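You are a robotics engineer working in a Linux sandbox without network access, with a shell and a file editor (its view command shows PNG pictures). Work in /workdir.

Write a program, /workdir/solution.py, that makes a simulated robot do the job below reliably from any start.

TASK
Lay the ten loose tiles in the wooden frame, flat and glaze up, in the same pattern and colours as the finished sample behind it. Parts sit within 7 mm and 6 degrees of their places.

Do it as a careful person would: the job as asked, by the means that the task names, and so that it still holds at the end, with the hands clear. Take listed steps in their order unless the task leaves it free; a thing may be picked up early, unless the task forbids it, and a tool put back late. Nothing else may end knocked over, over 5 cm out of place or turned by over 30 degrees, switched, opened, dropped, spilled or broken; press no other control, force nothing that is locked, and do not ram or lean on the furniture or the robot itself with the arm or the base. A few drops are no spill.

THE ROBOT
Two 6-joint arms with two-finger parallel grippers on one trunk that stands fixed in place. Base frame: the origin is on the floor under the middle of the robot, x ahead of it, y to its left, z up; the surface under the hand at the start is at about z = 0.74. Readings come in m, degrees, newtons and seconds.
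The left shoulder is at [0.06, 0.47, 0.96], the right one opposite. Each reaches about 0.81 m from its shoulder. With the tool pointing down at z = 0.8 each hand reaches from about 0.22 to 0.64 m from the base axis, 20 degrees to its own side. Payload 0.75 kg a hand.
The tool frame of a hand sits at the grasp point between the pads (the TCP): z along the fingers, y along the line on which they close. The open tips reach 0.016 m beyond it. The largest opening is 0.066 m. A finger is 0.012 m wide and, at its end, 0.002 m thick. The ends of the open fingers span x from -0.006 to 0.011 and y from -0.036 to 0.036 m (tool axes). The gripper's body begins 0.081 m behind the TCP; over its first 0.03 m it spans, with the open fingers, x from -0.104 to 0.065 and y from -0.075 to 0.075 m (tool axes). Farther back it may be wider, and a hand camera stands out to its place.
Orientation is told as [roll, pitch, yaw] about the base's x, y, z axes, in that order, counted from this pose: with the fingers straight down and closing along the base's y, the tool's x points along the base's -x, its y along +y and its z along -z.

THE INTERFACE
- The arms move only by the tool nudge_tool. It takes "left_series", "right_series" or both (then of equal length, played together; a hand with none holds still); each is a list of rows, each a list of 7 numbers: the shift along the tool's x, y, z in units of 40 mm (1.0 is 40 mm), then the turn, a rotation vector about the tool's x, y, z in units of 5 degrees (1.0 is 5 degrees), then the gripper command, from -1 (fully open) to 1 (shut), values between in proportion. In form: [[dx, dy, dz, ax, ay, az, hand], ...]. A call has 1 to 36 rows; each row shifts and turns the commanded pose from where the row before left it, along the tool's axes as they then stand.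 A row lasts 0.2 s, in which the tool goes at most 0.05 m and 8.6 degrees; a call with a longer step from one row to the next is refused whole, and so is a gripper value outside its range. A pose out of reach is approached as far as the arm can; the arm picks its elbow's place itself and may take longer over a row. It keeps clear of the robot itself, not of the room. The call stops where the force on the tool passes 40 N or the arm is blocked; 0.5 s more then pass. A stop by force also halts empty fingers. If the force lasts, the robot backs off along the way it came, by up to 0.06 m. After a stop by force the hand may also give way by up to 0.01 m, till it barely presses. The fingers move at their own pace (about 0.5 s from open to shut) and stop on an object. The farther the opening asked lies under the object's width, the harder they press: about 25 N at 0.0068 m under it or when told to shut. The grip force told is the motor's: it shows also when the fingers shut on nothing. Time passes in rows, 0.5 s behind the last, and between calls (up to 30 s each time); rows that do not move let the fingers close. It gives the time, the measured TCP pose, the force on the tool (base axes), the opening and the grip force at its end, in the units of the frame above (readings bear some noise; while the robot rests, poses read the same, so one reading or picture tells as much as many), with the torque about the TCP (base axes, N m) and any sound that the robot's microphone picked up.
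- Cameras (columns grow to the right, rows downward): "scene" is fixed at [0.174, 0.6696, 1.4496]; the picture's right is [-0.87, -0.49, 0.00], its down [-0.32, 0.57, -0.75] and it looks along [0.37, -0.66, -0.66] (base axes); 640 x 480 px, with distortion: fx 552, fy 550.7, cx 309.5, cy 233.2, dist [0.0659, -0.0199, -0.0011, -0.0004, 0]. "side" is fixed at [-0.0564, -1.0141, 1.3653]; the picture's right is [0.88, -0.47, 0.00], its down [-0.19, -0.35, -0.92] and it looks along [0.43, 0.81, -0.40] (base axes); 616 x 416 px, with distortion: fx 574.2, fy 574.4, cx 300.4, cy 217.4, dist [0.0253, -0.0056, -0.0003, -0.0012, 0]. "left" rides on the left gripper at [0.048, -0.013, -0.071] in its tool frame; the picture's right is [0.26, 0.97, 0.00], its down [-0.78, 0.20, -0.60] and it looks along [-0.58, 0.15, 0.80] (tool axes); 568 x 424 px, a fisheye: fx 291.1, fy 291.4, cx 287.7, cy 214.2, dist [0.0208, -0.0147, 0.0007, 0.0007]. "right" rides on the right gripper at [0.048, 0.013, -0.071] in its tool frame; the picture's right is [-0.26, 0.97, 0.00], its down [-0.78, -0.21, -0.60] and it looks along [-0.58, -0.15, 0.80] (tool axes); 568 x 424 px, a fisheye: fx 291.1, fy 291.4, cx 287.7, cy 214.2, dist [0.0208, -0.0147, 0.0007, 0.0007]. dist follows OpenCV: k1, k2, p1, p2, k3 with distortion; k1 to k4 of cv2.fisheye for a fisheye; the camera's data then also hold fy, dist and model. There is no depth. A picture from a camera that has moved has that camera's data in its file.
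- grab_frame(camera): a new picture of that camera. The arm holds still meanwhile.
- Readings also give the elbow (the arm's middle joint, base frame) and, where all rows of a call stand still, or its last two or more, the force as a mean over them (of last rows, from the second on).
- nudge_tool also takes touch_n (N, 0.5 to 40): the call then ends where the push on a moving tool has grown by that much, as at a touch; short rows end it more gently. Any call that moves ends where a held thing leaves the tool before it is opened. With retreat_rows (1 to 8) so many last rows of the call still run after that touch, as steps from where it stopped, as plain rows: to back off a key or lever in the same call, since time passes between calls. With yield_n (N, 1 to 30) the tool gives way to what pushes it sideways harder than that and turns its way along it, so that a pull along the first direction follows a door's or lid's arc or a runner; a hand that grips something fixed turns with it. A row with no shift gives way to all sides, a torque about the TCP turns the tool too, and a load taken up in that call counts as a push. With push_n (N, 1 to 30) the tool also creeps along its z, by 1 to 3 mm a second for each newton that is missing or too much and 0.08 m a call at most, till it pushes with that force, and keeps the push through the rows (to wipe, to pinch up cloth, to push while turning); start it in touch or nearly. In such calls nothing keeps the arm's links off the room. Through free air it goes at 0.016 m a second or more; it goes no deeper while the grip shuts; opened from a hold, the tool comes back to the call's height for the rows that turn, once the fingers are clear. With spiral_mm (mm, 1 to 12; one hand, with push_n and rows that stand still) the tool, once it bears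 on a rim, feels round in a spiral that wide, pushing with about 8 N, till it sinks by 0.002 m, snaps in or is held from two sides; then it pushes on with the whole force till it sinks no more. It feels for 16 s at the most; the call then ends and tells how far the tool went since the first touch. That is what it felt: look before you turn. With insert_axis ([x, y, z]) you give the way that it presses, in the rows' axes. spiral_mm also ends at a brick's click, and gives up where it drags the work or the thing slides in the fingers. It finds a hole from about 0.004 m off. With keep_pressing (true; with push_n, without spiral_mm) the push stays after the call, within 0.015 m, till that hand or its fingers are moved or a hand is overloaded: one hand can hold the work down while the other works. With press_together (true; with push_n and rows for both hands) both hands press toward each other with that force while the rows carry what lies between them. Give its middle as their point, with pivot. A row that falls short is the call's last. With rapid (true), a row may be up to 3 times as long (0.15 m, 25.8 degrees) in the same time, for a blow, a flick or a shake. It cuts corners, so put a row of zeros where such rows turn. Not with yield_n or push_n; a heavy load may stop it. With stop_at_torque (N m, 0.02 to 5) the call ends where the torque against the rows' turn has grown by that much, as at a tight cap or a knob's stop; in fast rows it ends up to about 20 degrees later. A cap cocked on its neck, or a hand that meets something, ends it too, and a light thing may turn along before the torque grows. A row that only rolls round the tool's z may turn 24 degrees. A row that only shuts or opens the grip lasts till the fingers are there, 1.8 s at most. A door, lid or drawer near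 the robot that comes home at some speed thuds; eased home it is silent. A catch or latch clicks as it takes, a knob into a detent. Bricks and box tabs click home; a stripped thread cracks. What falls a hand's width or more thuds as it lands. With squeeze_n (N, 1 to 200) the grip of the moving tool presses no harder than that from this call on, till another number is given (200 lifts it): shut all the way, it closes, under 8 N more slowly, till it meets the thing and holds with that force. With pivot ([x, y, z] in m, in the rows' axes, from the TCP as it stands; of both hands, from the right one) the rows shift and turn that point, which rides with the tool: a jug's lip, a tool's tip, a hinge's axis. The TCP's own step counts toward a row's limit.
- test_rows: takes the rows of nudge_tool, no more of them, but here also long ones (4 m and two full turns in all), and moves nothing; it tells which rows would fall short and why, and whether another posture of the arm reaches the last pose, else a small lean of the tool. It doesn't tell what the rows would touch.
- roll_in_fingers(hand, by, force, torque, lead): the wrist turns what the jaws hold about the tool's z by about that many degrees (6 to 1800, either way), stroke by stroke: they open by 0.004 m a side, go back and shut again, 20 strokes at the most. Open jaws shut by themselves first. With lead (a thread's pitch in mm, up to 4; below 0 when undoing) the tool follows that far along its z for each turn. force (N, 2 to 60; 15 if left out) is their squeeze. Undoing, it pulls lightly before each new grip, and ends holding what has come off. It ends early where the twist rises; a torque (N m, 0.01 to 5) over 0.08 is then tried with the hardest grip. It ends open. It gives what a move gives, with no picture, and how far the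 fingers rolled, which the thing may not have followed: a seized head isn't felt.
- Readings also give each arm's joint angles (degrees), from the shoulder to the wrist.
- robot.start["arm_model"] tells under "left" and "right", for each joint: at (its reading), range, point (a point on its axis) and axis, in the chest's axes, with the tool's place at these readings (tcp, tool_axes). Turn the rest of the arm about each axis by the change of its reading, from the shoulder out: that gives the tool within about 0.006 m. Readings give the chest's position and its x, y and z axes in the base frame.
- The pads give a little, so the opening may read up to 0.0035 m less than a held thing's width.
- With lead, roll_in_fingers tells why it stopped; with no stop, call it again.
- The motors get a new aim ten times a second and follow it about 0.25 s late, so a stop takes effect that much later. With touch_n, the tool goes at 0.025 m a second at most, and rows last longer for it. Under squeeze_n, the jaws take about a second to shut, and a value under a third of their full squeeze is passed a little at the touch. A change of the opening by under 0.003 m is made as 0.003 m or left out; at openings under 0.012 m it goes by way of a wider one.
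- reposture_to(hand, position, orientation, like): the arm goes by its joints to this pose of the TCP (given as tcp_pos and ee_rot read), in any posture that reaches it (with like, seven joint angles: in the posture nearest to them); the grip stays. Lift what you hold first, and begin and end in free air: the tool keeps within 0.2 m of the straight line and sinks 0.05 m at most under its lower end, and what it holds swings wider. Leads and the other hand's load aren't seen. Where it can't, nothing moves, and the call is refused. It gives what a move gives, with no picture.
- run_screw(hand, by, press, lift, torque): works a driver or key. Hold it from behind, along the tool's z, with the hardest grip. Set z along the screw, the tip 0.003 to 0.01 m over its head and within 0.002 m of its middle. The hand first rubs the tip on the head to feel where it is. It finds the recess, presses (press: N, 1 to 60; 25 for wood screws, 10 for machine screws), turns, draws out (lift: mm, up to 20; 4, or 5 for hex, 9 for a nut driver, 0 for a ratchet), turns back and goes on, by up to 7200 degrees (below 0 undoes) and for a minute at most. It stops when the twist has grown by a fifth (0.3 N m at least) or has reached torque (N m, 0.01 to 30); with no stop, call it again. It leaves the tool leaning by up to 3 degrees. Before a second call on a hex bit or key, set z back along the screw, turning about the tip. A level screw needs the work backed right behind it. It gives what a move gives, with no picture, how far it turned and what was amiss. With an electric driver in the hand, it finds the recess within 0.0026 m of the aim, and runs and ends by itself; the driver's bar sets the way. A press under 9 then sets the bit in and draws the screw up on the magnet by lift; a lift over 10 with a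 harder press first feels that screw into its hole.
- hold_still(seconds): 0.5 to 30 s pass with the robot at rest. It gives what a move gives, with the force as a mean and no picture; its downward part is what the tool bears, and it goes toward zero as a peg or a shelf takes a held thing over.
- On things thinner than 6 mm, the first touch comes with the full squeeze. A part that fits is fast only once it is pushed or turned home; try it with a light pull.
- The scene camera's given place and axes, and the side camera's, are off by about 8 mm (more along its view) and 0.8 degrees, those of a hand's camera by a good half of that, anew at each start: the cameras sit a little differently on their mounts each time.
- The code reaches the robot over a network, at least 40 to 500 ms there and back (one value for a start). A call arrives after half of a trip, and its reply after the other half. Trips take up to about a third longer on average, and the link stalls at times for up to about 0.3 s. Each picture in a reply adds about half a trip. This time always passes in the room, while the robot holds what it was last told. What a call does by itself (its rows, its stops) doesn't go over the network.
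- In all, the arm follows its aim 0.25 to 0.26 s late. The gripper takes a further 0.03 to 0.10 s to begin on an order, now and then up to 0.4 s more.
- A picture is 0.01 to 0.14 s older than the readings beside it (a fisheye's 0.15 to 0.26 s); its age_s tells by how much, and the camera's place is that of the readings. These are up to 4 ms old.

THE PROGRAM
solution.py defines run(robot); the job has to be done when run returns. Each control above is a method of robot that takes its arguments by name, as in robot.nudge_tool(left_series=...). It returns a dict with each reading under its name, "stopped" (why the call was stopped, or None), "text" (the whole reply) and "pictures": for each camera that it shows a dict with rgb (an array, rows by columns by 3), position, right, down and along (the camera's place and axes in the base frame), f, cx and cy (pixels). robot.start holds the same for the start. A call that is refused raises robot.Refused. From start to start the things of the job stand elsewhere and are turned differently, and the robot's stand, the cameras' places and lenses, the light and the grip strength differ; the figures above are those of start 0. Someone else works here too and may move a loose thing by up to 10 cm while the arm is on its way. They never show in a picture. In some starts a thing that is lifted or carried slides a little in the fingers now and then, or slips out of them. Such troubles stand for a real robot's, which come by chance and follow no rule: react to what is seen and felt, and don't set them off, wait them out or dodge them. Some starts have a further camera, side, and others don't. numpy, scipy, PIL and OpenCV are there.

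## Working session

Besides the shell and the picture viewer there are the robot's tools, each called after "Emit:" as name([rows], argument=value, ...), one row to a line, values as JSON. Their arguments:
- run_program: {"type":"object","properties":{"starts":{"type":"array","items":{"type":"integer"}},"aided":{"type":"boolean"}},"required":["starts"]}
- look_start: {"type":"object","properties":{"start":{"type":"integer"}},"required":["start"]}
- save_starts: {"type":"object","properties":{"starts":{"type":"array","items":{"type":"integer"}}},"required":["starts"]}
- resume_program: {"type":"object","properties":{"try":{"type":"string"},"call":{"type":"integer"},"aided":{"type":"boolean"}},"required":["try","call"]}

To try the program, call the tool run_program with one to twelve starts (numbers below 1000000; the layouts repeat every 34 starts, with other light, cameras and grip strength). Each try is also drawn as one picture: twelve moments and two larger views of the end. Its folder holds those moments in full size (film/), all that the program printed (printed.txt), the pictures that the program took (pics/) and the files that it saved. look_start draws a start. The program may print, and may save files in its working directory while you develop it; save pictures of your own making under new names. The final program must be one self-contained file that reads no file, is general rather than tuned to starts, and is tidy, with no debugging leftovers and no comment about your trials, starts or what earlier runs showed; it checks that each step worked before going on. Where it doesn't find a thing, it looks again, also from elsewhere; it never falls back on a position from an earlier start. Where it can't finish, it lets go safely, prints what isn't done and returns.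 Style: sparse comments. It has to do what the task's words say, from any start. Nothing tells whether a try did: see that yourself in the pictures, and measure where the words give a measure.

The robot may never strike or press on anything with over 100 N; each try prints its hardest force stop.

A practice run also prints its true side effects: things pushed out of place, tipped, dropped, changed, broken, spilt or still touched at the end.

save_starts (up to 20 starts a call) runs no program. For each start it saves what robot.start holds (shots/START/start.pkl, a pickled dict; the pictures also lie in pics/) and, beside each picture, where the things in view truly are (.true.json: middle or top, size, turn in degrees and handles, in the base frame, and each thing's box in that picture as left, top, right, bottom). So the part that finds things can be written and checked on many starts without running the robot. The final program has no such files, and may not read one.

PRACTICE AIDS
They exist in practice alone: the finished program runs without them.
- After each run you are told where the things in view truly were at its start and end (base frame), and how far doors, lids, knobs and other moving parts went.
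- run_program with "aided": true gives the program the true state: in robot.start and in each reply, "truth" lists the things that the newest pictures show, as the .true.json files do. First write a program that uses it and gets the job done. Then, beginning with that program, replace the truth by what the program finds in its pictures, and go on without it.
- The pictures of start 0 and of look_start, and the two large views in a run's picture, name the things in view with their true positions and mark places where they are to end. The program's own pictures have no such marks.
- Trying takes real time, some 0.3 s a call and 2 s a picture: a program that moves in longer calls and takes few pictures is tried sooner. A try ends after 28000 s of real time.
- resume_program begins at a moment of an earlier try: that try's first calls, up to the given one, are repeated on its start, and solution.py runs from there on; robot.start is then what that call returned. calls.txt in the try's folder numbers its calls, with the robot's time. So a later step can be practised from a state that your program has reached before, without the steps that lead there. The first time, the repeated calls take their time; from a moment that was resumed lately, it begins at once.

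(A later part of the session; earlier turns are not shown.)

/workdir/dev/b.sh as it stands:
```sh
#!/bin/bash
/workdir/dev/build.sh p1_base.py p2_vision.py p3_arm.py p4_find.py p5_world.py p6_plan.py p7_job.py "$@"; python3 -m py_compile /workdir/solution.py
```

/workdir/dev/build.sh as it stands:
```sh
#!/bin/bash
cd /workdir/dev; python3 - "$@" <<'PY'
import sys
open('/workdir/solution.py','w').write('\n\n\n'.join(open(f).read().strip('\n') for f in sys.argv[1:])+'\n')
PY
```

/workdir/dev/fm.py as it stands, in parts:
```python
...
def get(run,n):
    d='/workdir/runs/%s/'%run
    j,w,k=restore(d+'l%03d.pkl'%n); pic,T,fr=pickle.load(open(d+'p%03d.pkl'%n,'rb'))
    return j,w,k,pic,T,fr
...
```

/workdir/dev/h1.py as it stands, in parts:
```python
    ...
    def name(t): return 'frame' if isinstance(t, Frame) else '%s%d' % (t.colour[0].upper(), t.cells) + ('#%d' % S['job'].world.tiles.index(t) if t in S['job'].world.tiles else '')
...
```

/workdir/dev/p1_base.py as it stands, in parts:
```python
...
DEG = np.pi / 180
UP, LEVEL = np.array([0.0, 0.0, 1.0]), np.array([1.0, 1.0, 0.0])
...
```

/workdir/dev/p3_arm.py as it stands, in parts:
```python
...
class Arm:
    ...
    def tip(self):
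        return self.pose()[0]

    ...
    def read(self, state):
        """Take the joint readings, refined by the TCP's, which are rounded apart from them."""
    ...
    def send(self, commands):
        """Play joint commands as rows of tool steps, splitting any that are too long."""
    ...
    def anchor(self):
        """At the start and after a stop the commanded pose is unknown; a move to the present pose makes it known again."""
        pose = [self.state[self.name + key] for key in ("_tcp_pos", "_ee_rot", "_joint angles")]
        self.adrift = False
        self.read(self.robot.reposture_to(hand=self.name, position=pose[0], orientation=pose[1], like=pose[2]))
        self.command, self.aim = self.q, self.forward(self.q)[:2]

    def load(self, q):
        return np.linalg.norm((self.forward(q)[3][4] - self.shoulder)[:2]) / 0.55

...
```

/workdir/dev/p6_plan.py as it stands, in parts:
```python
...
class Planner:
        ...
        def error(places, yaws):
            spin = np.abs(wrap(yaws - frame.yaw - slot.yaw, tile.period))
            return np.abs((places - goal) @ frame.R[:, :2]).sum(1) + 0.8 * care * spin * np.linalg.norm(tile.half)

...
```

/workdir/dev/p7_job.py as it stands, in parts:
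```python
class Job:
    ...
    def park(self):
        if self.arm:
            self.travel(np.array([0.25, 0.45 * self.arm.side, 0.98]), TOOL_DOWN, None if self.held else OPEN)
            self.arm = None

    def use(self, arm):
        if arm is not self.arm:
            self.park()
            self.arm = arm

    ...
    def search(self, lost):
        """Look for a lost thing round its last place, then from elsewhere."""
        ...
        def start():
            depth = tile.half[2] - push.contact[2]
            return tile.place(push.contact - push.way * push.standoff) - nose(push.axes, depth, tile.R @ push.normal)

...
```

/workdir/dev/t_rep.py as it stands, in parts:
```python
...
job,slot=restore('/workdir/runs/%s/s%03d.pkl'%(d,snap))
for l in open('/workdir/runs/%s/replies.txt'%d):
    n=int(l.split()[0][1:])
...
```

View /workdir/runs/022_start59/film.png

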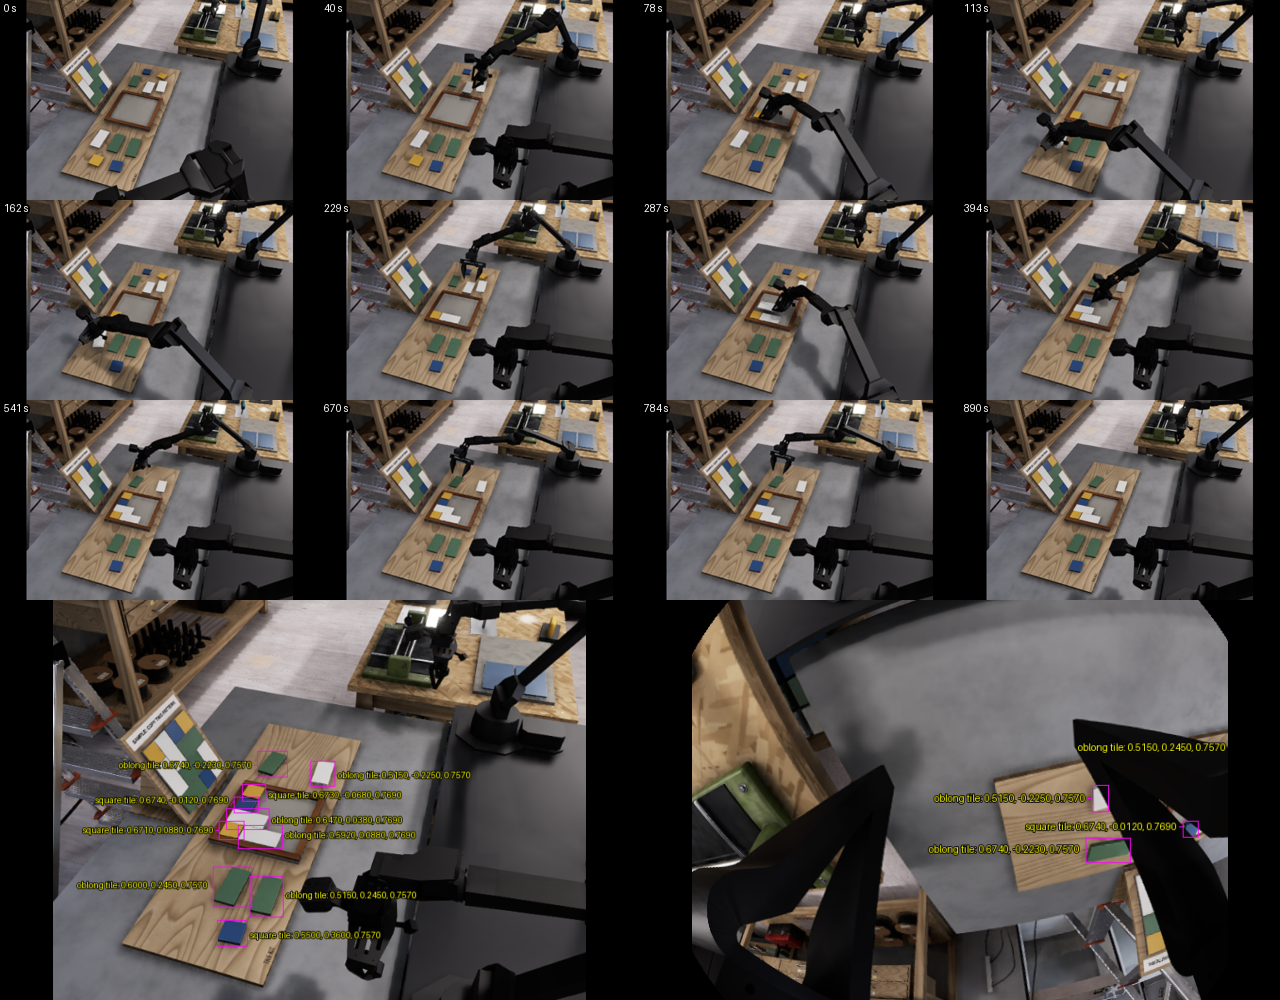

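```bash
cd /workdir/runs/022_start59 && head -c 900 replies.txt; echo; python3 - <<'E'
import re
t=open('replies.txt').read()
for blk in re.split(r'\n(?=\d+ )',t):
    n=int(blk.split()[0]) if blk.split()[0].isdigit() else -1
    if n in(342,344,345,346,381,383,384,385,386,387,389,391,393): print(blk[:520].replace('\n',' | '))
E
grep -n "^38[3-9]\|^34[4-6]" calls.txt | cut -c1-200; sed -n 1,40p /workdir/dev/dbg.py
```

```text
#1 reposture_to {'hand': 'left', 'position': [0.4209, 0.762, 0.996], 'orientation': [-0.6, 0.7, 0.2], 'like': [-39.0, 22.1, 0.0, 71.7, 0.0, 87.1, -38.8]} clock: 0.9 | left_tcp_pos: [0.4208, 0.7619, 0.9933] | left_ee_rot: [-0.8, 1.0, 0.2] | left_ft_force: [0.5, 0.7, 1.5] | left_torque: [-0.01, -0.01, 0.0] | left_finger_gap: 0.066 | left_finger_force: 0.0 | left_joint angles: [-39.0, 22.4, 0.0, 71.8, 0.0, 87.1, -38.8] | left_elbow: [0.192, 0.5761, 1.215] | right_tcp_pos: [0.3074, -0.7347, 1.0236] | right_ee_rot: [1.2, 1.1, -0.1] | right_ft_force: [0.2, 0.3, -0.2] | right_torque: [0.04, 0.07, 0.01] | right_finger_gap: 0.066 | right_finger_force: 0.0 | right_joint angles: [-46.9, 2.0, 0.0, 94.5, -0.1, 85.1, -46.9] | right_elbow: [0.108, -0.5212, 1.258] | chest position: [-0.0001, 0.0001, 0.96] | chest axes: [[1.0, 0.0, 0.0], [0.0, 1.0, 0.0], [0.0, 0.0, 1.0]]
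#2 nudge_tool {'left_series': 18}
344:344 495.4 s nudge_tool
345:345 497.6 s nudge_tool
346:346 499.4 s nudge_tool
383:383 547.5 s nudge_tool
384:384 548.9 s nudge_tool
385:385 550.4 s nudge_tool
386:386 551.9 s nudge_tool
387:387 554.3 s nudge_tool
388:388 554.6 s grab_frame
389:389 556.7 s nudge_tool
import numpy as np, cv2, pickle
class Rec:
    """logs calls"""
    def __init__(s,robot): s._r=robot; s.start=robot.start; s.Refused=robot.Refused; s.truth=robot.start.get('truth'); s.f=open('log.txt','w'); s.n=0; s.clock=0; s.g=open('replies.txt','w')
    def __getattr__(s,k):
        if k.startswith('__'): raise AttributeError(k)
        fn=getattr(s._r,k)
        def call(**a):
            r=s.last=fn(**a); s.n+=1
            print('#%d'%s.n,k,{x:(len(y) if 'series' in x else y) for x,y in a.items()},'' if k=='grab_frame' else r.get('text','').replace('\n',' | '),file=s.g,flush=True)
            if r.get('truth'): s.truth=r['truth']
            if r.get('clock'): s.clock=r['clock']
            if r.get('stopped'): s.log('STOP',r['stopped'])
            for l in r.get('text','').split('\n'):
                if 'sound' in l.lower() or 'heard' in l.lower(): s.log('SOUND',l)
            return r
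        return call
    def __getstate__(s): return {}
    def log(s,*a):
        print('[%d %.0fs]'%(s.n,s.clock),*[np.round(x.astype(float),1 if np.abs(x).max()>30 else 2).tolist() if isinstance(x,np.ndarray) else (round(float(x),2) if isinstance(x,(float,np.floating)) else x) for x in a],file=s.f,flush=True)
def overlay(view,e,name,k=1):
    im=cv2.resize(view.rgb.astype(np.uint8),None,fx=k,fy=k,interpolation=cv2.INTER_CUBIC)
    if e is not None and e.count:
        for p,f in zip(e.px,e.fit):
            cv2.circle(im,tuple(int(round(v*8)) for v in((p+.5)*k-.5)),10,(0,255,0) if f>0.3 else(255,0,0),-1,cv2.LINE_AA,3)
    if name: cv2.imwrite(name,im[:,:,::-1],[cv2.IMWRITE_JPEG_QUALITY,85])
    return im

def dump(obj,path,G):
    class P(pickle.Pickler):
        def persistent_id(s,o):
            if isinstance(o,type) and o.__name__ in('Job','World','Planner','Arm','Friction','Body','Tile','Frame','Slot','View'): return o.__name__
            if isinstance(o,Rec): return 'robot'
            if isinstance(o,G['View']): return 'none'
            if isinstance(o,dict) and 'pictures' in o and o['pictures']: return ('state',{k:v for k,v in o.items() if k!='pictures'})
    with open(path,'wb') as f: P(f).dump(obj)
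def undump(path,G,robot):
    class U(pickle.Unpickler):
        def persistent_load(s,k): return k[1] if isinstance(k,tuple) else robot if k=='robot' else None if k=='none' else G[k]
    return U(open(path,'rb')).load()
```

```bash
cd /workdir/runs/022_start59 && cat > /workdir/dev/rr.py <<'E'
"""rr.py RUN side n...: condensed replies"""
import sys,re
for l in open('/workdir/runs/%s/replies.txt'%sys.argv[1]):
    if l.split()[0][1:] in sys.argv[3:]:
        parts=l.strip().split(' | '); s=sys.argv[2]
        print(parts[0][:60],*[p.replace(s+'_','') for p in parts[1:] if (p.startswith(s) or not p.startswith(('left','right','chest'))) and 'finger' not in p],sep=' | ')
E
python3 /workdir/dev/rr.py 022_start59 right 342 344 345 346 381 383 384 385 386 387 389 391 393 394; python3 - <<'E'
import pickle
s=pickle.load(open('/workdir/shots/25/start.pkl','rb')); m=s['arm_model']['right']
for k in m: print(k,m[k])
E
```

```text
#342 nudge_tool {'right_series': 16} clock: 493.3 | tcp_pos: [0.6713, -0.2646, 0.8204] | ee_rot: [-5.9, -45.7, 84.4] | ft_force: [-0.9, 0.5, 0.5] | torque: [-0.1, -0.01, 0.05] | joint angles: [6.5, 62.4, 0.0, 44.4, 48.6, 63.9, -94.2] | elbow: [0.3519, -0.4369, 1.046] | right joints allow a turn about the tool's z of: [270.0, -80.0]
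#344 nudge_tool {'right_series': 5} clock: 495.4 | tcp_pos: [0.6828, -0.2613, 0.8234] | ee_rot: [-9.6, -46.7, 87.9] | ft_force: [-30.7, -4.4, 10.8] | torque: [-0.01, -0.06, -0.03] | joint angles: [6.5, 65.2, 0.0, 38.9, 49.2, 64.6, -94.9] | elbow: [0.355, -0.4361, 1.032] | right joints allow a turn about the tool's z of: [270.0, -80.0]
#345 nudge_tool {'right_series': 8} clock: 497.6 | tcp_pos: [0.6845, -0.2617, 0.8275] | ee_rot: [-10.6, -46.7, 89.0] | ft_force: [5.5, 0.9, 1.0] | torque: [-0.04, 0.12, 0.1] | joint angles: [6.4, 65.1, 0.0, 38.5, 49.2, 64.8, -95.4] | elbow: [0.3552, -0.437, 1.032] | right joints allow a turn about the tool's z of: [270.0, -80.0] | stops so far: 1, the hardest at 40 N | stopped in row 8 (right hand): the force on the tool passed its limit at 40 N (the readings are from after the stop); the commanded pose is now the measured one
#346 nudge_tool {'right_series': 5} clock: 499.4 | tcp_pos: [0.6843, -0.2617, 0.8272] | ee_rot: [-10.6, -46.7, 88.9] | ft_force: [4.8, 0.1, 0.3] | mean force: [5.61, 0.36, 0.06] | torque: [-0.01, 0.11, 0.09] | joint angles: [6.4, 65.1, 0.0, 38.6, 49.2, 64.8, -95.4] | elbow: [0.3551, -0.4369, 1.0331] | right joints allow a turn about the tool's z of: [270.0, -80.0] | stops so far: 1, the hardest at 40 N
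#381 nudge_tool {'right_series': 15} clock: 545.4 | tcp_pos: [0.6739, -0.261, 0.8193] | ee_rot: [-5.0, -41.0, 83.2] | ft_force: [2.1, 0.6, 1.4] | torque: [-0.06, 0.06, 0.09] | joint angles: [8.0, 63.6, 0.0, 40.1, 42.2, 65.0, -88.0] | elbow: [0.352, -0.4292, 1.0399] | right joints allow a turn about the tool's z of: [260.0, -80.0] | stops so far: 1, the hardest at 40 N
#383 nudge_tool {'right_series': 5} clock: 547.5 | tcp_pos: [0.6742, -0.2564, 0.7955] | ee_rot: [-5.4, -41.1, 82.9] | ft_force: [-5.1, -1.1, 3.8] | torque: [-0.07, 0.11, 0.11] | joint angles: [8.5, 65.7, 0.0, 40.6, 43.1, 62.3, -89.4] | elbow: [0.355, -0.4261, 1.029] | right joints allow a turn about the tool's z of: [260.0, -80.0] | stops so far: 1, the hardest at 40 N
#384 nudge_tool {'right_series': 3} clock: 548.9 | tcp_pos: [0.678, -0.2555, 0.802] | ee_rot: [-7.0, -41.4, 84.2] | ft_force: [-24.1, -3.1, 7.6] | torque: [-0.03, -0.16, -0.05] | joint angles: [8.5, 65.4, 0.0, 40.0, 43.2, 62.0, -89.8] | elbow: [0.3539, -0.4258, 1.0311] | right joints allow a turn about the tool's z of: [260.0, -80.0] | stops so far: 1, the hardest at 40 N
#385 nudge_tool {'right_series': 4} clock: 550.4 | tcp_pos: [0.6726, -0.2569, 0.7904] | ee_rot: [-5.3, -41.0, 83.0] | ft_force: [-25.0, -3.7, 7.8] | torque: [0.01, -0.11, -0.08] | joint angles: [8.5, 65.7, 0.0, 41.4, 43.3, 61.8, -90.0] | elbow: [0.3552, -0.4259, 1.029] | right joints allow a turn about the tool's z of: [260.0, -80.0] | stops so far: 1, the hardest at 40 N
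#386 nudge_tool {'right_series': 4} clock: 551.9 | tcp_pos: [0.6796, -0.2555, 0.8022] | ee_rot: [-7.6, -41.6, 84.3] | ft_force: [-36.1, -5.5, 13.2] | torque: [-0.04, 0.1, 0.09] | joint angles: [8.5, 65.5, 0.0, 39.9, 43.5, 61.6, -90.0] | elbow: [0.3539, -0.426, 1.03] | right joints allow a turn about the tool's z of: [260.0, -80.0] | stops so far: 1, the hardest at 40 N
#387 nudge_tool {'right_series': 6} clock: 554.3 | tcp_pos: [0.6808, -0.2547, 0.8086] | ee_rot: [-8.5, -41.9, 85.0] | ft_force: [-8.6, -1.6, 1.3] | torque: [0.06, -0.13, -0.14] | joint angles: [8.5, 64.9, 0.0, 40.2, 43.8, 61.5, -90.4] | elbow: [0.3542, -0.426, 1.0329] | right joints allow a turn about the tool's z of: [260.0, -80.0] | stops so far: 1, the hardest at 40 N
#389 nudge_tool {'right_series': 6} clock: 556.7 | tcp_pos: [0.684, -0.2546, 0.859] | ee_rot: [-12.7, -42.6, 88.1] | ft_force: [15.7, 2.5, -2.7] | torque: [-0.08, 0.14, 0.11] | joint angles: [8.4, 59.2, 0.0, 42.4, 43.7, 61.8, -90.4] | elbow: [0.3449, -0.4281, 1.063] | right joints allow a turn about the tool's z of: [260.0, -80.0] | stops so far: 1, the hardest at 40 N
#391 nudge_tool {'right_series': 5} clock: 559.0 | tcp_pos: [0.6793, -0.2576, 0.856] | ee_rot: [-10.2, -47.2, 86.7] | ft_force: [1.0, 0.7, 1.3] | torque: [-0.11, -0.02, -0.1] | joint angles: [7.0, 59.4, 0.0, 44.4, 49.6, 62.9, -93.7] | elbow: [0.3458, -0.4351, 1.0612] | right joints allow a turn about the tool's z of: [270.0, -80.0] | stops so far: 1, the hardest at 40 N
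#393 nudge_tool {'right_series': 8} clock: 561.9 | tcp_pos: [0.6798, -0.2587, 0.82] | ee_rot: [-9.9, -47.3, 86.2] | ft_force: [-10.1, -0.6, 1.6] | torque: [-0.11, -0.1, -0.06] | joint angles: [6.9, 62.8, 0.0, 44.8, 51.2, 60.6, -96.8] | elbow: [0.3519, -0.435, 1.0442] | right joints allow a turn about the tool's z of: [270.0, -70.0] | stops so far: 1, the hardest at 40 N
#394 nudge_tool {'right_series': 8} clock: 564.2 | tcp_pos: [0.6775, -0.259, 0.8132] | ee_rot: [-8.7, -47.2, 85.3] | ft_force: [-10.9, -1.2, 2.1] | torque: [0.07, -0.08, -0.14] | joint angles: [6.9, 63.3, 0.0, 45.0, 51.2, 60.7, -96.7] | elbow: [0.3531, -0.4349, 1.0419] | right joints allow a turn about the tool's z of: [270.0, -70.0] | stops so far: 1, the hardest at 40 N
at [50.6, 9.03, 0.0, 78.78, 0.05, 93.01, 50.37]
range [[-175.0, 175.0], [-104.0, 70.0], [0.0, 0.0], [2.0, 178.0], [-175.0, 175.0], [-105.0, 126.0], [-175.0, 175.0]]
point [[0.06, -0.47, -0.048], [0.06, -0.47, 0.0], [0.06, -0.47, 0.0], [0.1272, -0.3882, 0.2869], [0.2541, -0.2337, 0.2946], [0.3175, -0.1565, 0.2984], [0.3165, -0.1576, 0.1937]]
axis [[0.0, 0.0, 1.0], [-0.7727, 0.6348, 0.0], [0.0, 0.0, 0.0], [-0.7727, 0.6348, 0.0], [0.6343, 0.7721, 0.0382], [-0.7727, 0.6348, 0.0009], [-0.0098, -0.0106, -0.9999]]
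slides [False, False, False, False, False, False, False]
tcp [0.3156, -0.1586, 0.0987]
tool_axes [[-1.0, -0.0032, 0.0091], [-0.0032, 0.9999, -0.0105], [-0.009, -0.0105, -0.9999]]
```

```bash
cd /workdir/dev && cat > q2.py <<'E'
import re,glob,numpy as np,collections
D=collections.defaultdict(list)
for f in sorted(glob.glob('/workdir/runs/0[12]*_start*/replies.txt')):
    run=f.split('/')[-2]
    for l in open(f):
        for s in('left','right'):
            if s+'_series' not in l: continue
            m=re.search(s+r'_joint angles: (\[.*?\])',l); F=re.search(s+r'_ft_force: (\[.*?\])',l)
            if m:
                q=eval(m.group(1)); F=eval(F.group(1))
                if q[1]>62: D[s].append((q[0],q[1],np.linalg.norm(F),run,l.split()[0]))
for s in D:
    print(s)
    for lo in range(-10,70,4):
        X=[x for x in D[s] if lo<=x[0]<lo+4]
        if X:
            b=max(X,key=lambda x:x[1]); H=[x for x in X if x[2]>20]
            print(lo,len(X),'max',b[1],round(b[2]),b[3],b[4],'| hard',[(x[3][1:3]+x[3][9:],x[1],round(x[2])) for x in H[:5]])
E
python3 q2.py
```

```text
right
2 38 max 68.7 3 015_start5 #122 | hard []
6 365 max 69.3 15 016_start10 #245 | hard [('2259', 65.2, 33), ('2259', 65.4, 25), ('2259', 65.7, 26), ('2259', 65.5, 39), ('2259', 65.4, 26)]
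10 11 max 68.7 3 017_start16 #272 | hard []
14 43 max 68.4 14 022_start42 #339 | hard []
18 6 max 64.6 8 016_start24 #332 | hard []
22 75 max 69.8 2 022_start42 #388 | hard []
26 328 max 70.0 13 016_start6 #371 | hard []
30 94 max 67.6 2 016_start8 #136 | hard []
34 63 max 67.7 12 016_start24 #274 | hard []
38 68 max 68.8 10 022_start42 #295 | hard []
42 374 max 68.9 13 022_start58 #286 | hard [('2259', 67.5, 24), ('2259', 67.6, 27)]
46 332 max 69.6 8 012_start0 #47 | hard [('2031', 68.1, 25), ('2031', 68.2, 21), ('2031', 67.9, 23), ('2031', 67.9, 23), ('2031', 69.2, 21)]
50 320 max 69.8 13 017_start23 #166 | hard [('2259', 68.0, 27), ('2259', 68.3, 22)]
left
2 26 max 69.1 14 017_start21 #73 | hard []
6 159 max 70.2 9 017_start20 #91 | hard []
10 151 max 69.7 15 022_start36 #60 | hard []
14 30 max 68.7 5 016_start9 #399 | hard []
26 57 max 67.6 13 022_start48 #442 | hard []
30 135 max 68.8 10 016_start6 #79 | hard []
34 128 max 68.5 9 016_start11 #223 | hard []
38 241 max 69.8 13 016_start8 #37 | hard []
42 146 max 69.3 11 022_start58 #50 | hard []
46 246 max 69.6 13 017_start18 #189 | hard []
50 39 max 65.2 12 016_start13 #199 | hard []
54 5 max 64.6 11 022_start48 #157 | hard []
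```

```bash
cd /workdir/dev && cat > tmp_v.py <<'E'
from fm import *
for run in sorted(glob.glob('/workdir/runs/022_start*')):
    f=sorted(glob.glob(run+'/l[0-9]*.pkl'))[-1]; j,w,k,pic,T,fr=get(run.split('/')[-1],int(f[-7:-4]))
    off=(j.world.frame.p-fr['centre'])*LEVEL
    print(run[-7:],'world off',off[:2]*1e3)
    for a in j.arms: print('   ',a.name[0],a.error[:6]/DEG,a.error[6:9]*1e3,(a.error[12:]-off)*1e3, 'up %.1f fore %.1f'%(a.upper*1e3,a.fore*1e3), a.shoulder)
E
python3 tmp_v.py; grep -h "" /workdir/runs/022_start59/moves.txt | awk '$2=="r"' | python3 -c "
import sys,re
for l in sys.stdin:
    m=re.search(r'miss (\[.*?\]) lag (\[.*?\])',l); mi,la=eval(m.group(1)),eval(m.group(2))
    if la[1]<-0.3 and int(l.split()[0])<344: print(l.strip())
"
```

```text
start30 world off [3.26 9.77]
    l [-0.75  0.33 -0.18  1.72  2.   -1.12] [ 2.92  0.08 -8.03] [5.76 0.45 4.17] up 305.9 fore 300.0 [0.06 0.47 0.96]
    r [ 2.32  0.36 -0.13 -6.44 -0.41  2.28] [4.62 5.64 3.13] [-0.63  1.81  3.17] up 305.9 fore 300.1 [ 0.06 -0.47  0.96]
start34 world off [6.57 8.38]
    l [-1.31  0.4  -0.26  2.33 -0.31  0.52] [ 1.62 -1.5   0.8 ] [-6.19 -2.63  5.44] up 305.9 fore 300.0 [0.06 0.47 0.96]
    r [ 1.76  0.6  -0.67 -4.79  0.06 -6.13] [4.93 1.08 0.57] [1.04 0.67 2.3 ] up 305.8 fore 300.0 [ 0.06 -0.47  0.96]
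start35 world off [-2.94  0.49]
    l [-0.63  0.36 -0.05  0.52 -0.65  1.78] [1.43 7.49 3.45] [-5.17 -3.07  5.09] up 305.9 fore 299.9 [0.06 0.47 0.96]
    r [ 1.9   0.63 -0.17 -5.44  0.59 -2.36] [ 4.9   4.16 -2.84] [ 5.67 -0.15  5.01] up 305.8 fore 300.0 [ 0.06 -0.47  0.96]
start36 world off [-3.74 -2.87]
    l [ 0.35  0.   -0.2  -0.85  0.62  1.85] [-0.72 -3.29  4.19] [ 1.52 -0.13  2.44] up 305.8 fore 300.0 [0.06 0.47 0.96]
    r [ 0.03  0.47 -0.03 -0.68 -3.09 -0.77] [-4.66  2.24 -3.96] [-11.17   0.52   4.88] up 305.8 fore 300.0 [ 0.06 -0.47  0.96]
start37 world off [ 0.68 -1.06]
    l [ 1.11  0.89 -0.97 -2.84 -0.47  1.06] [ 5.08 -3.62 -3.91] [-1.93 -0.54  4.81] up 305.8 fore 300.0 [0.06 0.47 0.96]
    r [-1.98  0.34 -0.07  4.13  1.02 -2.76] [-0.56 -1.12 -0.29] [ 0.39 -0.01  4.56] up 305.9 fore 300.0 [ 0.06 -0.47  0.96]
start38 world off [4.49 6.87]
    l [ 1.07  0.9  -0.53 -3.1   1.26  1.68] [ 4.07 -0.23 -5.32] [ 5.36 -1.44  6.32] up 305.9 fore 300.0 [0.06 0.47 0.96]
    r [-1.21 -0.   -0.    2.43  1.23 -1.74] [3.09 0.26 4.13] [1.43 0.37 2.42] up 305.8 fore 300.0 [ 0.06 -0.47  0.96]
start39 world off [-6.47  3.46]
    l [ 0.64  0.98 -0.81 -3.79  1.58 -4.63] [ 2.17 -0.01 -0.67] [-0.89 -6.07  5.53] up 305.9 fore 300.0 [0.06 0.47 0.96]
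    r [ 1.08  1.05 -1.01 -4.21 -2.34 -3.42] [-1.56 -1.81 -2.94] [-15.12   1.57   4.53] up 305.9 fore 300.0 [ 0.06 -0.47  0.96]
start42 world off [-6.66 -8.08]
    l [-0.27  0.58 -0.66  1.94  1.41 -1.83] [ 0.62  5.55 -1.53] [7.11 4.31 4.45] up 305.8 fore 299.9 [0.06 0.47 0.96]
    r [ 0.89  0.5  -0.78 -4.43 -2.59 -2.89] [-1.82 -0.11 -2.67] [-14.63   5.62   2.08] up 305.8 fore 300.0 [ 0.06 -0.47  0.96]
start43 world off [11.5  -3.28]
    l [-0.77  0.02 -0.07  2.67  0.04 -1.1 ] [-0.22  3.53  1.86] [1.   3.7  3.27] up 305.8 fore 300.0 [0.06 0.47 0.96]
    r [-0.26 -0.03 -0.02  0.55 -0.63 -4.96] [0.02 2.15 1.16] [-3.86  0.73  1.36] up 305.9 fore 300.0 [ 0.06 -0.47  0.96]
start48 world off [8.8 5.3]
    l [-0.87  0.46 -0.56  0.35 -2.58 -0.77] [ 3.71 -1.23 -6.05] [-16.74  -6.62   4.33] up 305.9 fore 300.0 [0.06 0.47 0.96]
    r [ 1.06  0.78 -0.19 -1.74 -2.   -0.89] [-0.25  0.16  7.27] [-1.43 -5.57  7.01] up 305.9 fore 300.0 [ 0.06 -0.47  0.96]
start58 world off [-6.18  0.2 ]
    l [-0.68  0.47 -0.17  2.26  0.52  0.46] [ 7.33 -3.05 -3.24] [6.24 3.12 6.09] up 305.8 fore 300.0 [0.06 0.47 0.96]
    r [-0.88 -0.16 -0.25  2.25  0.51 -2.5 ] [-1.87 -0.61  6.32] [ 0.3  -1.21  0.04] up 305.9 fore 300.0 [ 0.06 -0.47  0.96]
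start59 world off [ 10.51 -14.63]
    l [ 0.26  0.85 -1.1  -1.13 -2.07 -0.34] [-2.48  0.35  8.63] [-10.86  -2.     4.38] up 305.8 fore 300.0 [0.06 0.47 0.96]
    r [-0.36 -0.33  0.78  0.28  4.61 -0.75] [-3.6  -5.73  6.15] [14.53 -4.12  3.69] up 305.8 fore 300.0 [ 0.06 -0.47  0.96]
234 r 1 dq [0.19, 0.71, 0.57, 0.0, 0.0, 0.0] miss [-0.02, -0.48, 0.98, 0.08, -0.02, 0.0] lag [-0.15, -0.42, 0.87, 0.11, -0.02, 0.05] mm [-1.64, -2.1, -1.05] q5 -57
236 r 1 dq [0.02, 0.35, -0.8, 0.0, 0.0, 0.0] miss [-0.01, -0.4, 0.57, -0.08, 0.26, 0.11] lag [-0.15, -0.64, 1.64, 0.03, 0.24, 0.16] mm [-0.27, -0.02, 1.27] q5 -57
237 r 1 dq [-0.02, 0.25, -0.25, 0.0, 0.0, 0.0] miss [0.02, -0.22, 0.18, -0.03, 0.07, 0.0] lag [-0.13, -0.73, 1.57, 0.01, 0.31, 0.16] mm [-0.07, 0.43, 1.58] q5 -57
239 r 0 dq [-0.03, 0.84, -0.68, 0.0, 0.0, 0.0] miss [0.03, -0.94, -0.1, -0.04, -0.12, 0.18] lag [-0.1, -1.68, 1.47, -0.03, 0.19, 0.35] mm [1.85, 2.48, 11.97] q5 -57
240 r 0 dq [-0.01, 1.05, -0.07, 0.0, 0.0, 0.0] miss [-0.0, -0.81, 1.04, -0.3, 0.73, 0.68] lag [-0.1, -2.49, 2.51, -0.33, 0.92, 1.02] mm [0.17, 1.12, 3.87] q5 -56
242 r 0 dq [-0.05, 0.35, -0.02, 0.0, 0.0, 0.0] miss [-0.01, -0.33, 0.61, -0.08, 0.21, 0.0] lag [0.16, -2.81, 3.12, -0.41, 1.13, 1.02] mm [-0.54, -0.55, 0.13] q5 -56
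306 r 0 dq [-0.07, 0.46, -0.12, 0.0, 0.0, 0.0] miss [0.04, -0.66, -0.4, 0.28, 0.07, -0.6] lag [0.18, -0.79, 0.03, 0.41, 0.44, -0.62] mm [1.83, 2.98, 10.13] q5 42
308 r 0 dq [-0.1, 0.59, 0.38, 0.0, 0.0, 0.0] miss [-0.12, -0.34, 1.38, -0.27, -0.73, 0.51] lag [0.07, -1.12, 1.14, 0.13, -0.28, -0.11] mm [-1.36, -2.14, -4.23] q5 42
312 r 0 dq [0.15, 0.81, -0.31, 0.0, 0.0, 0.0] miss [-0.1, -0.72, 0.14, -0.2, -0.21, 0.36] lag [-0.29, -0.72, 0.88, -0.18, -0.07, 0.26] mm [2.46, 0.8, 8.25] q5 42
314 r 0 dq [0.06, 0.62, 0.06, 0.0, 0.0, 0.0] miss [0.14, -0.34, 1.1, 0.09, -0.01, 0.31] lag [-0.15, -1.06, 0.93, -0.09, -0.08, 0.57] mm [-3.68, -0.88, -3.51] q5 42
315 r 0 dq [-0.16, 0.28, -1.05, 0.0, 0.0, 0.0] miss [0.11, -0.55, 0.13, 0.31, 0.31, -0.86] lag [0.21, -1.61, 0.67, 0.22, 0.23, -0.29] mm [-0.81, 1.08, 4.91] q5 42
```

```bash
cd /workdir/dev && cat > o_lim.py <<'E'
def run(robot):
    job = Job(robot)
    for job.arm in job.arms: job.park()
    for arm in job.arms:
        job.use(arm)
        for q1 in (-10, 7, 25, 45):
            q = np.array([q1, 58, 20, 0, 50, 0]) * DEG
            out = []
            try:
                if arm.adrift: arm.anchor()
                arm.send(list(np.linspace(arm.q, q, 16)[1:]))
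                for c in (62, 64, 65.5, 67, 68.5, 69.8):
                    q[1] = c * DEG; arm.send([q.copy()] * 2)
                    F = np.linalg.norm(arm.state[arm.name + '_ft_force']); out.append('%.1f(%.0f)' % (arm.q[1] / DEG, F))
                    if F > 22: break
                q[1] = 58 * DEG; arm.send([q.copy()] * 2)
            except Upset as e: out.append(str(e)[:40])
            print(arm.name[0], q1, *out, 'z %.2f' % arm.tip[2])
    job.park()
E
./b.sh o_lim.py
```

```text
(no output)
```

Emit:
run_program(starts=[59,48,39], aided=true)

```text
start 59: the program crashed; ended at 87 s after 47 calls; force stops 5, the hardest at 40 N; side effects: none; picture: runs/023_start59/film.png
truly, at the start (base frame, m): oblong tile middle [0.515, 0.245, 0.757], turned -87.0 degrees; square tile middle [0.55, 0.36, 0.757], turned -85.0 degrees; oblong tile middle [0.583, -0.192, 0.757], turned -90.0 degrees; oblong tile middle [0.685, 0.245, 0.757], turned -93.0 degrees; oblong tile middle [0.685, -0.225, 0.757], turned -88.0 degrees; oblong tile middle [0.515, -0.225, 0.757], turned -86.0 degrees; oblong tile middle [0.6, 0.245, 0.757], turned -91.0 degrees; square tile middle [0.645, 0.36, 0.757], turned -94.0 degrees; square tile middle [0.645, -0.34, 0.757], turned -87.0 degrees; square tile middle [0.54, -0.327, 0.757], turned 161.0 degrees; tile backer board middle [0.0, -0.95, 0.83], turned 90.0 degrees
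truly, at the end (base frame, m): oblong tile middle [0.515, 0.245, 0.757], turned -87.0 degrees; square tile middle [0.55, 0.36, 0.757], turned -85.0 degrees; oblong tile middle [0.583, -0.192, 0.757], turned -90.0 degrees; oblong tile middle [0.685, 0.245, 0.757], turned -93.0 degrees; oblong tile middle [0.685, -0.225, 0.757], turned -88.0 degrees; oblong tile middle [0.515, -0.225, 0.757], turned -86.0 degrees; oblong tile middle [0.6, 0.245, 0.757], turned -91.0 degrees; square tile middle [0.645, 0.36, 0.757], turned -94.0 degrees; square tile middle [0.645, -0.34, 0.757], turned -87.0 degrees; square tile middle [0.54, -0.327, 0.757], turned 161.0 degrees; wooden frame middle [0.595, 0.01, 0.761], turned -90.0 degrees; tile kit board middle [0.605, 0.01, 0.746], turned -90.0 degrees; finished sample middle [0.881, -0.038, 0.868], turned -91.0 degrees
l -10 64.7(1) 64.9(10) 66.5(2) 67.1(6) 67.9(5) 70.3(1) z 0.96
l 7 62.1(2) 66.6(1) 66.6(9) 66.8(7) 68.4(5) 70.0(10) z 0.95
l 25 63.3(1) 64.6(9) 66.5(3) 68.5(2) 70.0(3) 70.4(10) z 0.96
l 45 61.1(11) 64.8(4) 66.3(3) 67.8(3) 67.8(11) 70.1(4) z 0.96
r -10 stopped in row 2 (right hand): the force z 0.97
r 7 stopped in row 4 (right hand): the force z 0.92
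r 25 stopped in row 15 (right hand): the forc z 0.94
r 45 stopped in row 7 (right hand): the force z 0.93
Traceback (most recent call last):
  File "solution.py", line 1856, in run
    job.park()
    ~~~~~~~~^^
  File "solution.py", line 1527, in park
    self.travel(np.array([0.25, 0.45 * self.arm.side, 0.98]), TOOL_DOWN, None if self.held else OPEN)
    ~~~~~~~~~~~^^^^^^^^^^^^^^^^^^^^^^^^^^^^^^^^^^^^^^^^^^^^^^^^^^^^^^^^^^^^^^^^^^^^^^^^^^^^^^^^^^^^^^
  File "solution.py", line 1503, in travel
    arm.follow(path)
    ~~~~~~~~~~^^^^^^
  File "solution.py", line 674, in follow
    self.send(commands + commands[-1:])
    ~~~~~~~~~^^^^^^^^^^^^^^^^^^^^^^^^^^
  File "solution.py", line 642, in send
    raise Upset(self.state["stopped"] or "the arm fell short")
<run_path>.Upset: stopped in row 5 (right hand): the force on the tool passed its limit at 40 N (the readings are from after the stop); the commanded pose is now the measured one

start 48: the program ran to its end; ended at 114 s after 70 calls; force stops 0; side effects: none; picture: runs/023_start48/film.png
truly, at the start (base frame, m): oblong tile middle [0.515, 0.245, 0.757], turned -87.0 degrees; square tile middle [0.55, 0.36, 0.757], turned -85.0 degrees; oblong tile middle [0.6, -0.225, 0.757], turned -92.0 degrees; oblong tile middle [0.685, 0.245, 0.757], turned -93.0 degrees; oblong tile middle [0.685, -0.225, 0.757], turned -88.0 degrees; oblong tile middle [0.506, -0.209, 0.757], turned 65.0 degrees; oblong tile middle [0.6, 0.245, 0.757], turned -91.0 degrees; square tile middle [0.639, 0.368, 0.757], turned -35.0 degrees; square tile middle [0.645, -0.34, 0.757], turned -87.0 degrees; square tile middle [0.55, -0.34, 0.757], turned -96.0 degrees; wooden frame middle [0.595, 0.01, 0.761], turned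 -90.0 degrees; tile kit board middle [0.605, 0.01, 0.746], turned -90.0 degrees
truly, at the end (base frame, m): oblong tile middle [0.515, 0.245, 0.757], turned -87.0 degrees; square tile middle [0.55, 0.36, 0.757], turned -85.0 degrees; oblong tile middle [0.6, -0.225, 0.757], turned -92.0 degrees; oblong tile middle [0.685, 0.245, 0.757], turned -93.0 degrees; oblong tile middle [0.685, -0.225, 0.757], turned -88.0 degrees; oblong tile middle [0.506, -0.209, 0.757], turned 65.0 degrees; oblong tile middle [0.6, 0.245, 0.757], turned -91.0 degrees; square tile middle [0.639, 0.368, 0.757], turned -35.0 degrees; square tile middle [0.645, -0.34, 0.757], turned -87.0 degrees; square tile middle [0.55, -0.34, 0.757], turned -96.0 degrees
l -10 60.4(3) 62.7(3) 64.4(4) 65.7(12) 67.6(7) 69.0(4) z 0.96
l 7 61.9(2) 64.7(3) 66.7(9) 69.4(3) 68.4(12) 70.5(1) z 0.95
l 25 62.1(9) 64.5(4) 67.0(2) 69.6(6) 70.5(3) 70.1(10) z 0.96
l 45 63.2(3) 65.3(5) 68.5(6) 69.6(1) 72.2(4) 71.1(5) z 0.96
r -10 61.9(7) 63.0(3) 65.3(11) 65.9(2) 68.7(13) 70.3(2) z 0.96
r 7 61.4(2) 63.5(3) 66.0(9) 68.3(3) 70.0(8) 69.2(2) z 0.96
r 25 61.8(2) 65.2(3) 66.4(2) 70.0(2) 68.8(5) 70.4(9) z 0.96
r 45 61.1(2) 63.8(8) 66.2(3) 67.7(4) 68.3(3) 69.5(6) z 0.97

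start 39: the program crashed; ended at 67 s after 39 calls; force stops 4, the hardest at 40 N; side effects: none; picture: runs/023_start39/film.png
truly, at the start (base frame, m): oblong tile middle [0.465, 0.195, 0.757], turned -87.0 degrees; square tile middle [0.5, 0.31, 0.757], turned -85.0 degrees; oblong tile middle [0.55, -0.275, 0.757], turned -92.0 degrees; oblong tile middle [0.635, 0.195, 0.757], turned -93.0 degrees; oblong tile middle [0.635, -0.275, 0.757], turned -88.0 degrees; oblong tile middle [0.462, -0.294, 0.757], turned -69.0 degrees; oblong tile middle [0.55, 0.195, 0.757], turned -91.0 degrees; square tile middle [0.577, 0.307, 0.757], turned 34.0 degrees; square tile middle [0.585, -0.385, 0.757], turned 144.0 degrees; square tile middle [0.5, -0.39, 0.757], turned -96.0 degrees; wooden frame middle [0.545, -0.04, 0.761], turned -90.0 degrees; tile kit board middle [0.555, -0.04, 0.746], turned -90.0 degrees
truly, at the end (base frame, m): oblong tile middle [0.465, 0.195, 0.757], turned -87.0 degrees; square tile middle [0.5, 0.31, 0.757], turned -85.0 degrees; oblong tile middle [0.55, -0.275, 0.757], turned -92.0 degrees; oblong tile middle [0.635, 0.195, 0.757], turned -93.0 degrees; oblong tile middle [0.635, -0.275, 0.757], turned -88.0 degrees; oblong tile middle [0.462, -0.294, 0.757], turned -69.0 degrees; oblong tile middle [0.55, 0.195, 0.757], turned -91.0 degrees; square tile middle [0.577, 0.307, 0.757], turned 33.0 degrees; square tile middle [0.585, -0.385, 0.757], turned 144.0 degrees; square tile middle [0.5, -0.39, 0.757], turned -96.0 degrees; wooden frame middle [0.545, -0.04, 0.761], turned -90.0 degrees; tile kit board middle [0.555, -0.04, 0.746], turned -90.0 degrees; finished sample middle [0.831, -0.016, 0.868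], turned -91.0 degrees
l -10 62.0(13) 63.4(2) 66.1(11) 67.4(3) 67.5(10) 67.8(26) stopped in row 4 (left hand): the force  z 0.83
l 7 61.3(10) 62.6(5) 63.9(6) 65.6(6) 67.2(4) 67.1(12) stopped in row 3 (left hand): the force  z 0.81
l 25 62.9(9) 64.8(12) 66.1(7) 65.9(5) 65.3(27) z 0.97
l 45 64.9(5) 64.9(4) 64.8(20) 64.7(21) 65.9(15) 65.9(22) stopped in row 5 (left hand): the force  z 0.85
Traceback (most recent call last):
  File "solution.py", line 1842, in run
    job.use(arm)
    ~~~~~~~^^^^^
  File "solution.py", line 1532, in use
    self.park()
    ~~~~~~~~~^^
  File "solution.py", line 1527, in park
    self.travel(np.array([0.25, 0.45 * self.arm.side, 0.98]), TOOL_DOWN, None if self.held else OPEN)
    ~~~~~~~~~~~^^^^^^^^^^^^^^^^^^^^^^^^^^^^^^^^^^^^^^^^^^^^^^^^^^^^^^^^^^^^^^^^^^^^^^^^^^^^^^^^^^^^^^
  File "solution.py", line 1503, in travel
    arm.follow(path)
    ~~~~~~~~~~^^^^^^
  File "solution.py", line 674, in follow
    self.send(commands + commands[-1:])
    ~~~~~~~~~^^^^^^^^^^^^^^^^^^^^^^^^^^
  File "solution.py", line 642, in send
    raise Upset(self.state["stopped"] or "the arm fell short")
<run_path>.Upset: stopped in row 5 (left hand): the force on the tool passed its limit at 40 N (the readings are from after the stop); the commanded pose is now the measured one
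```

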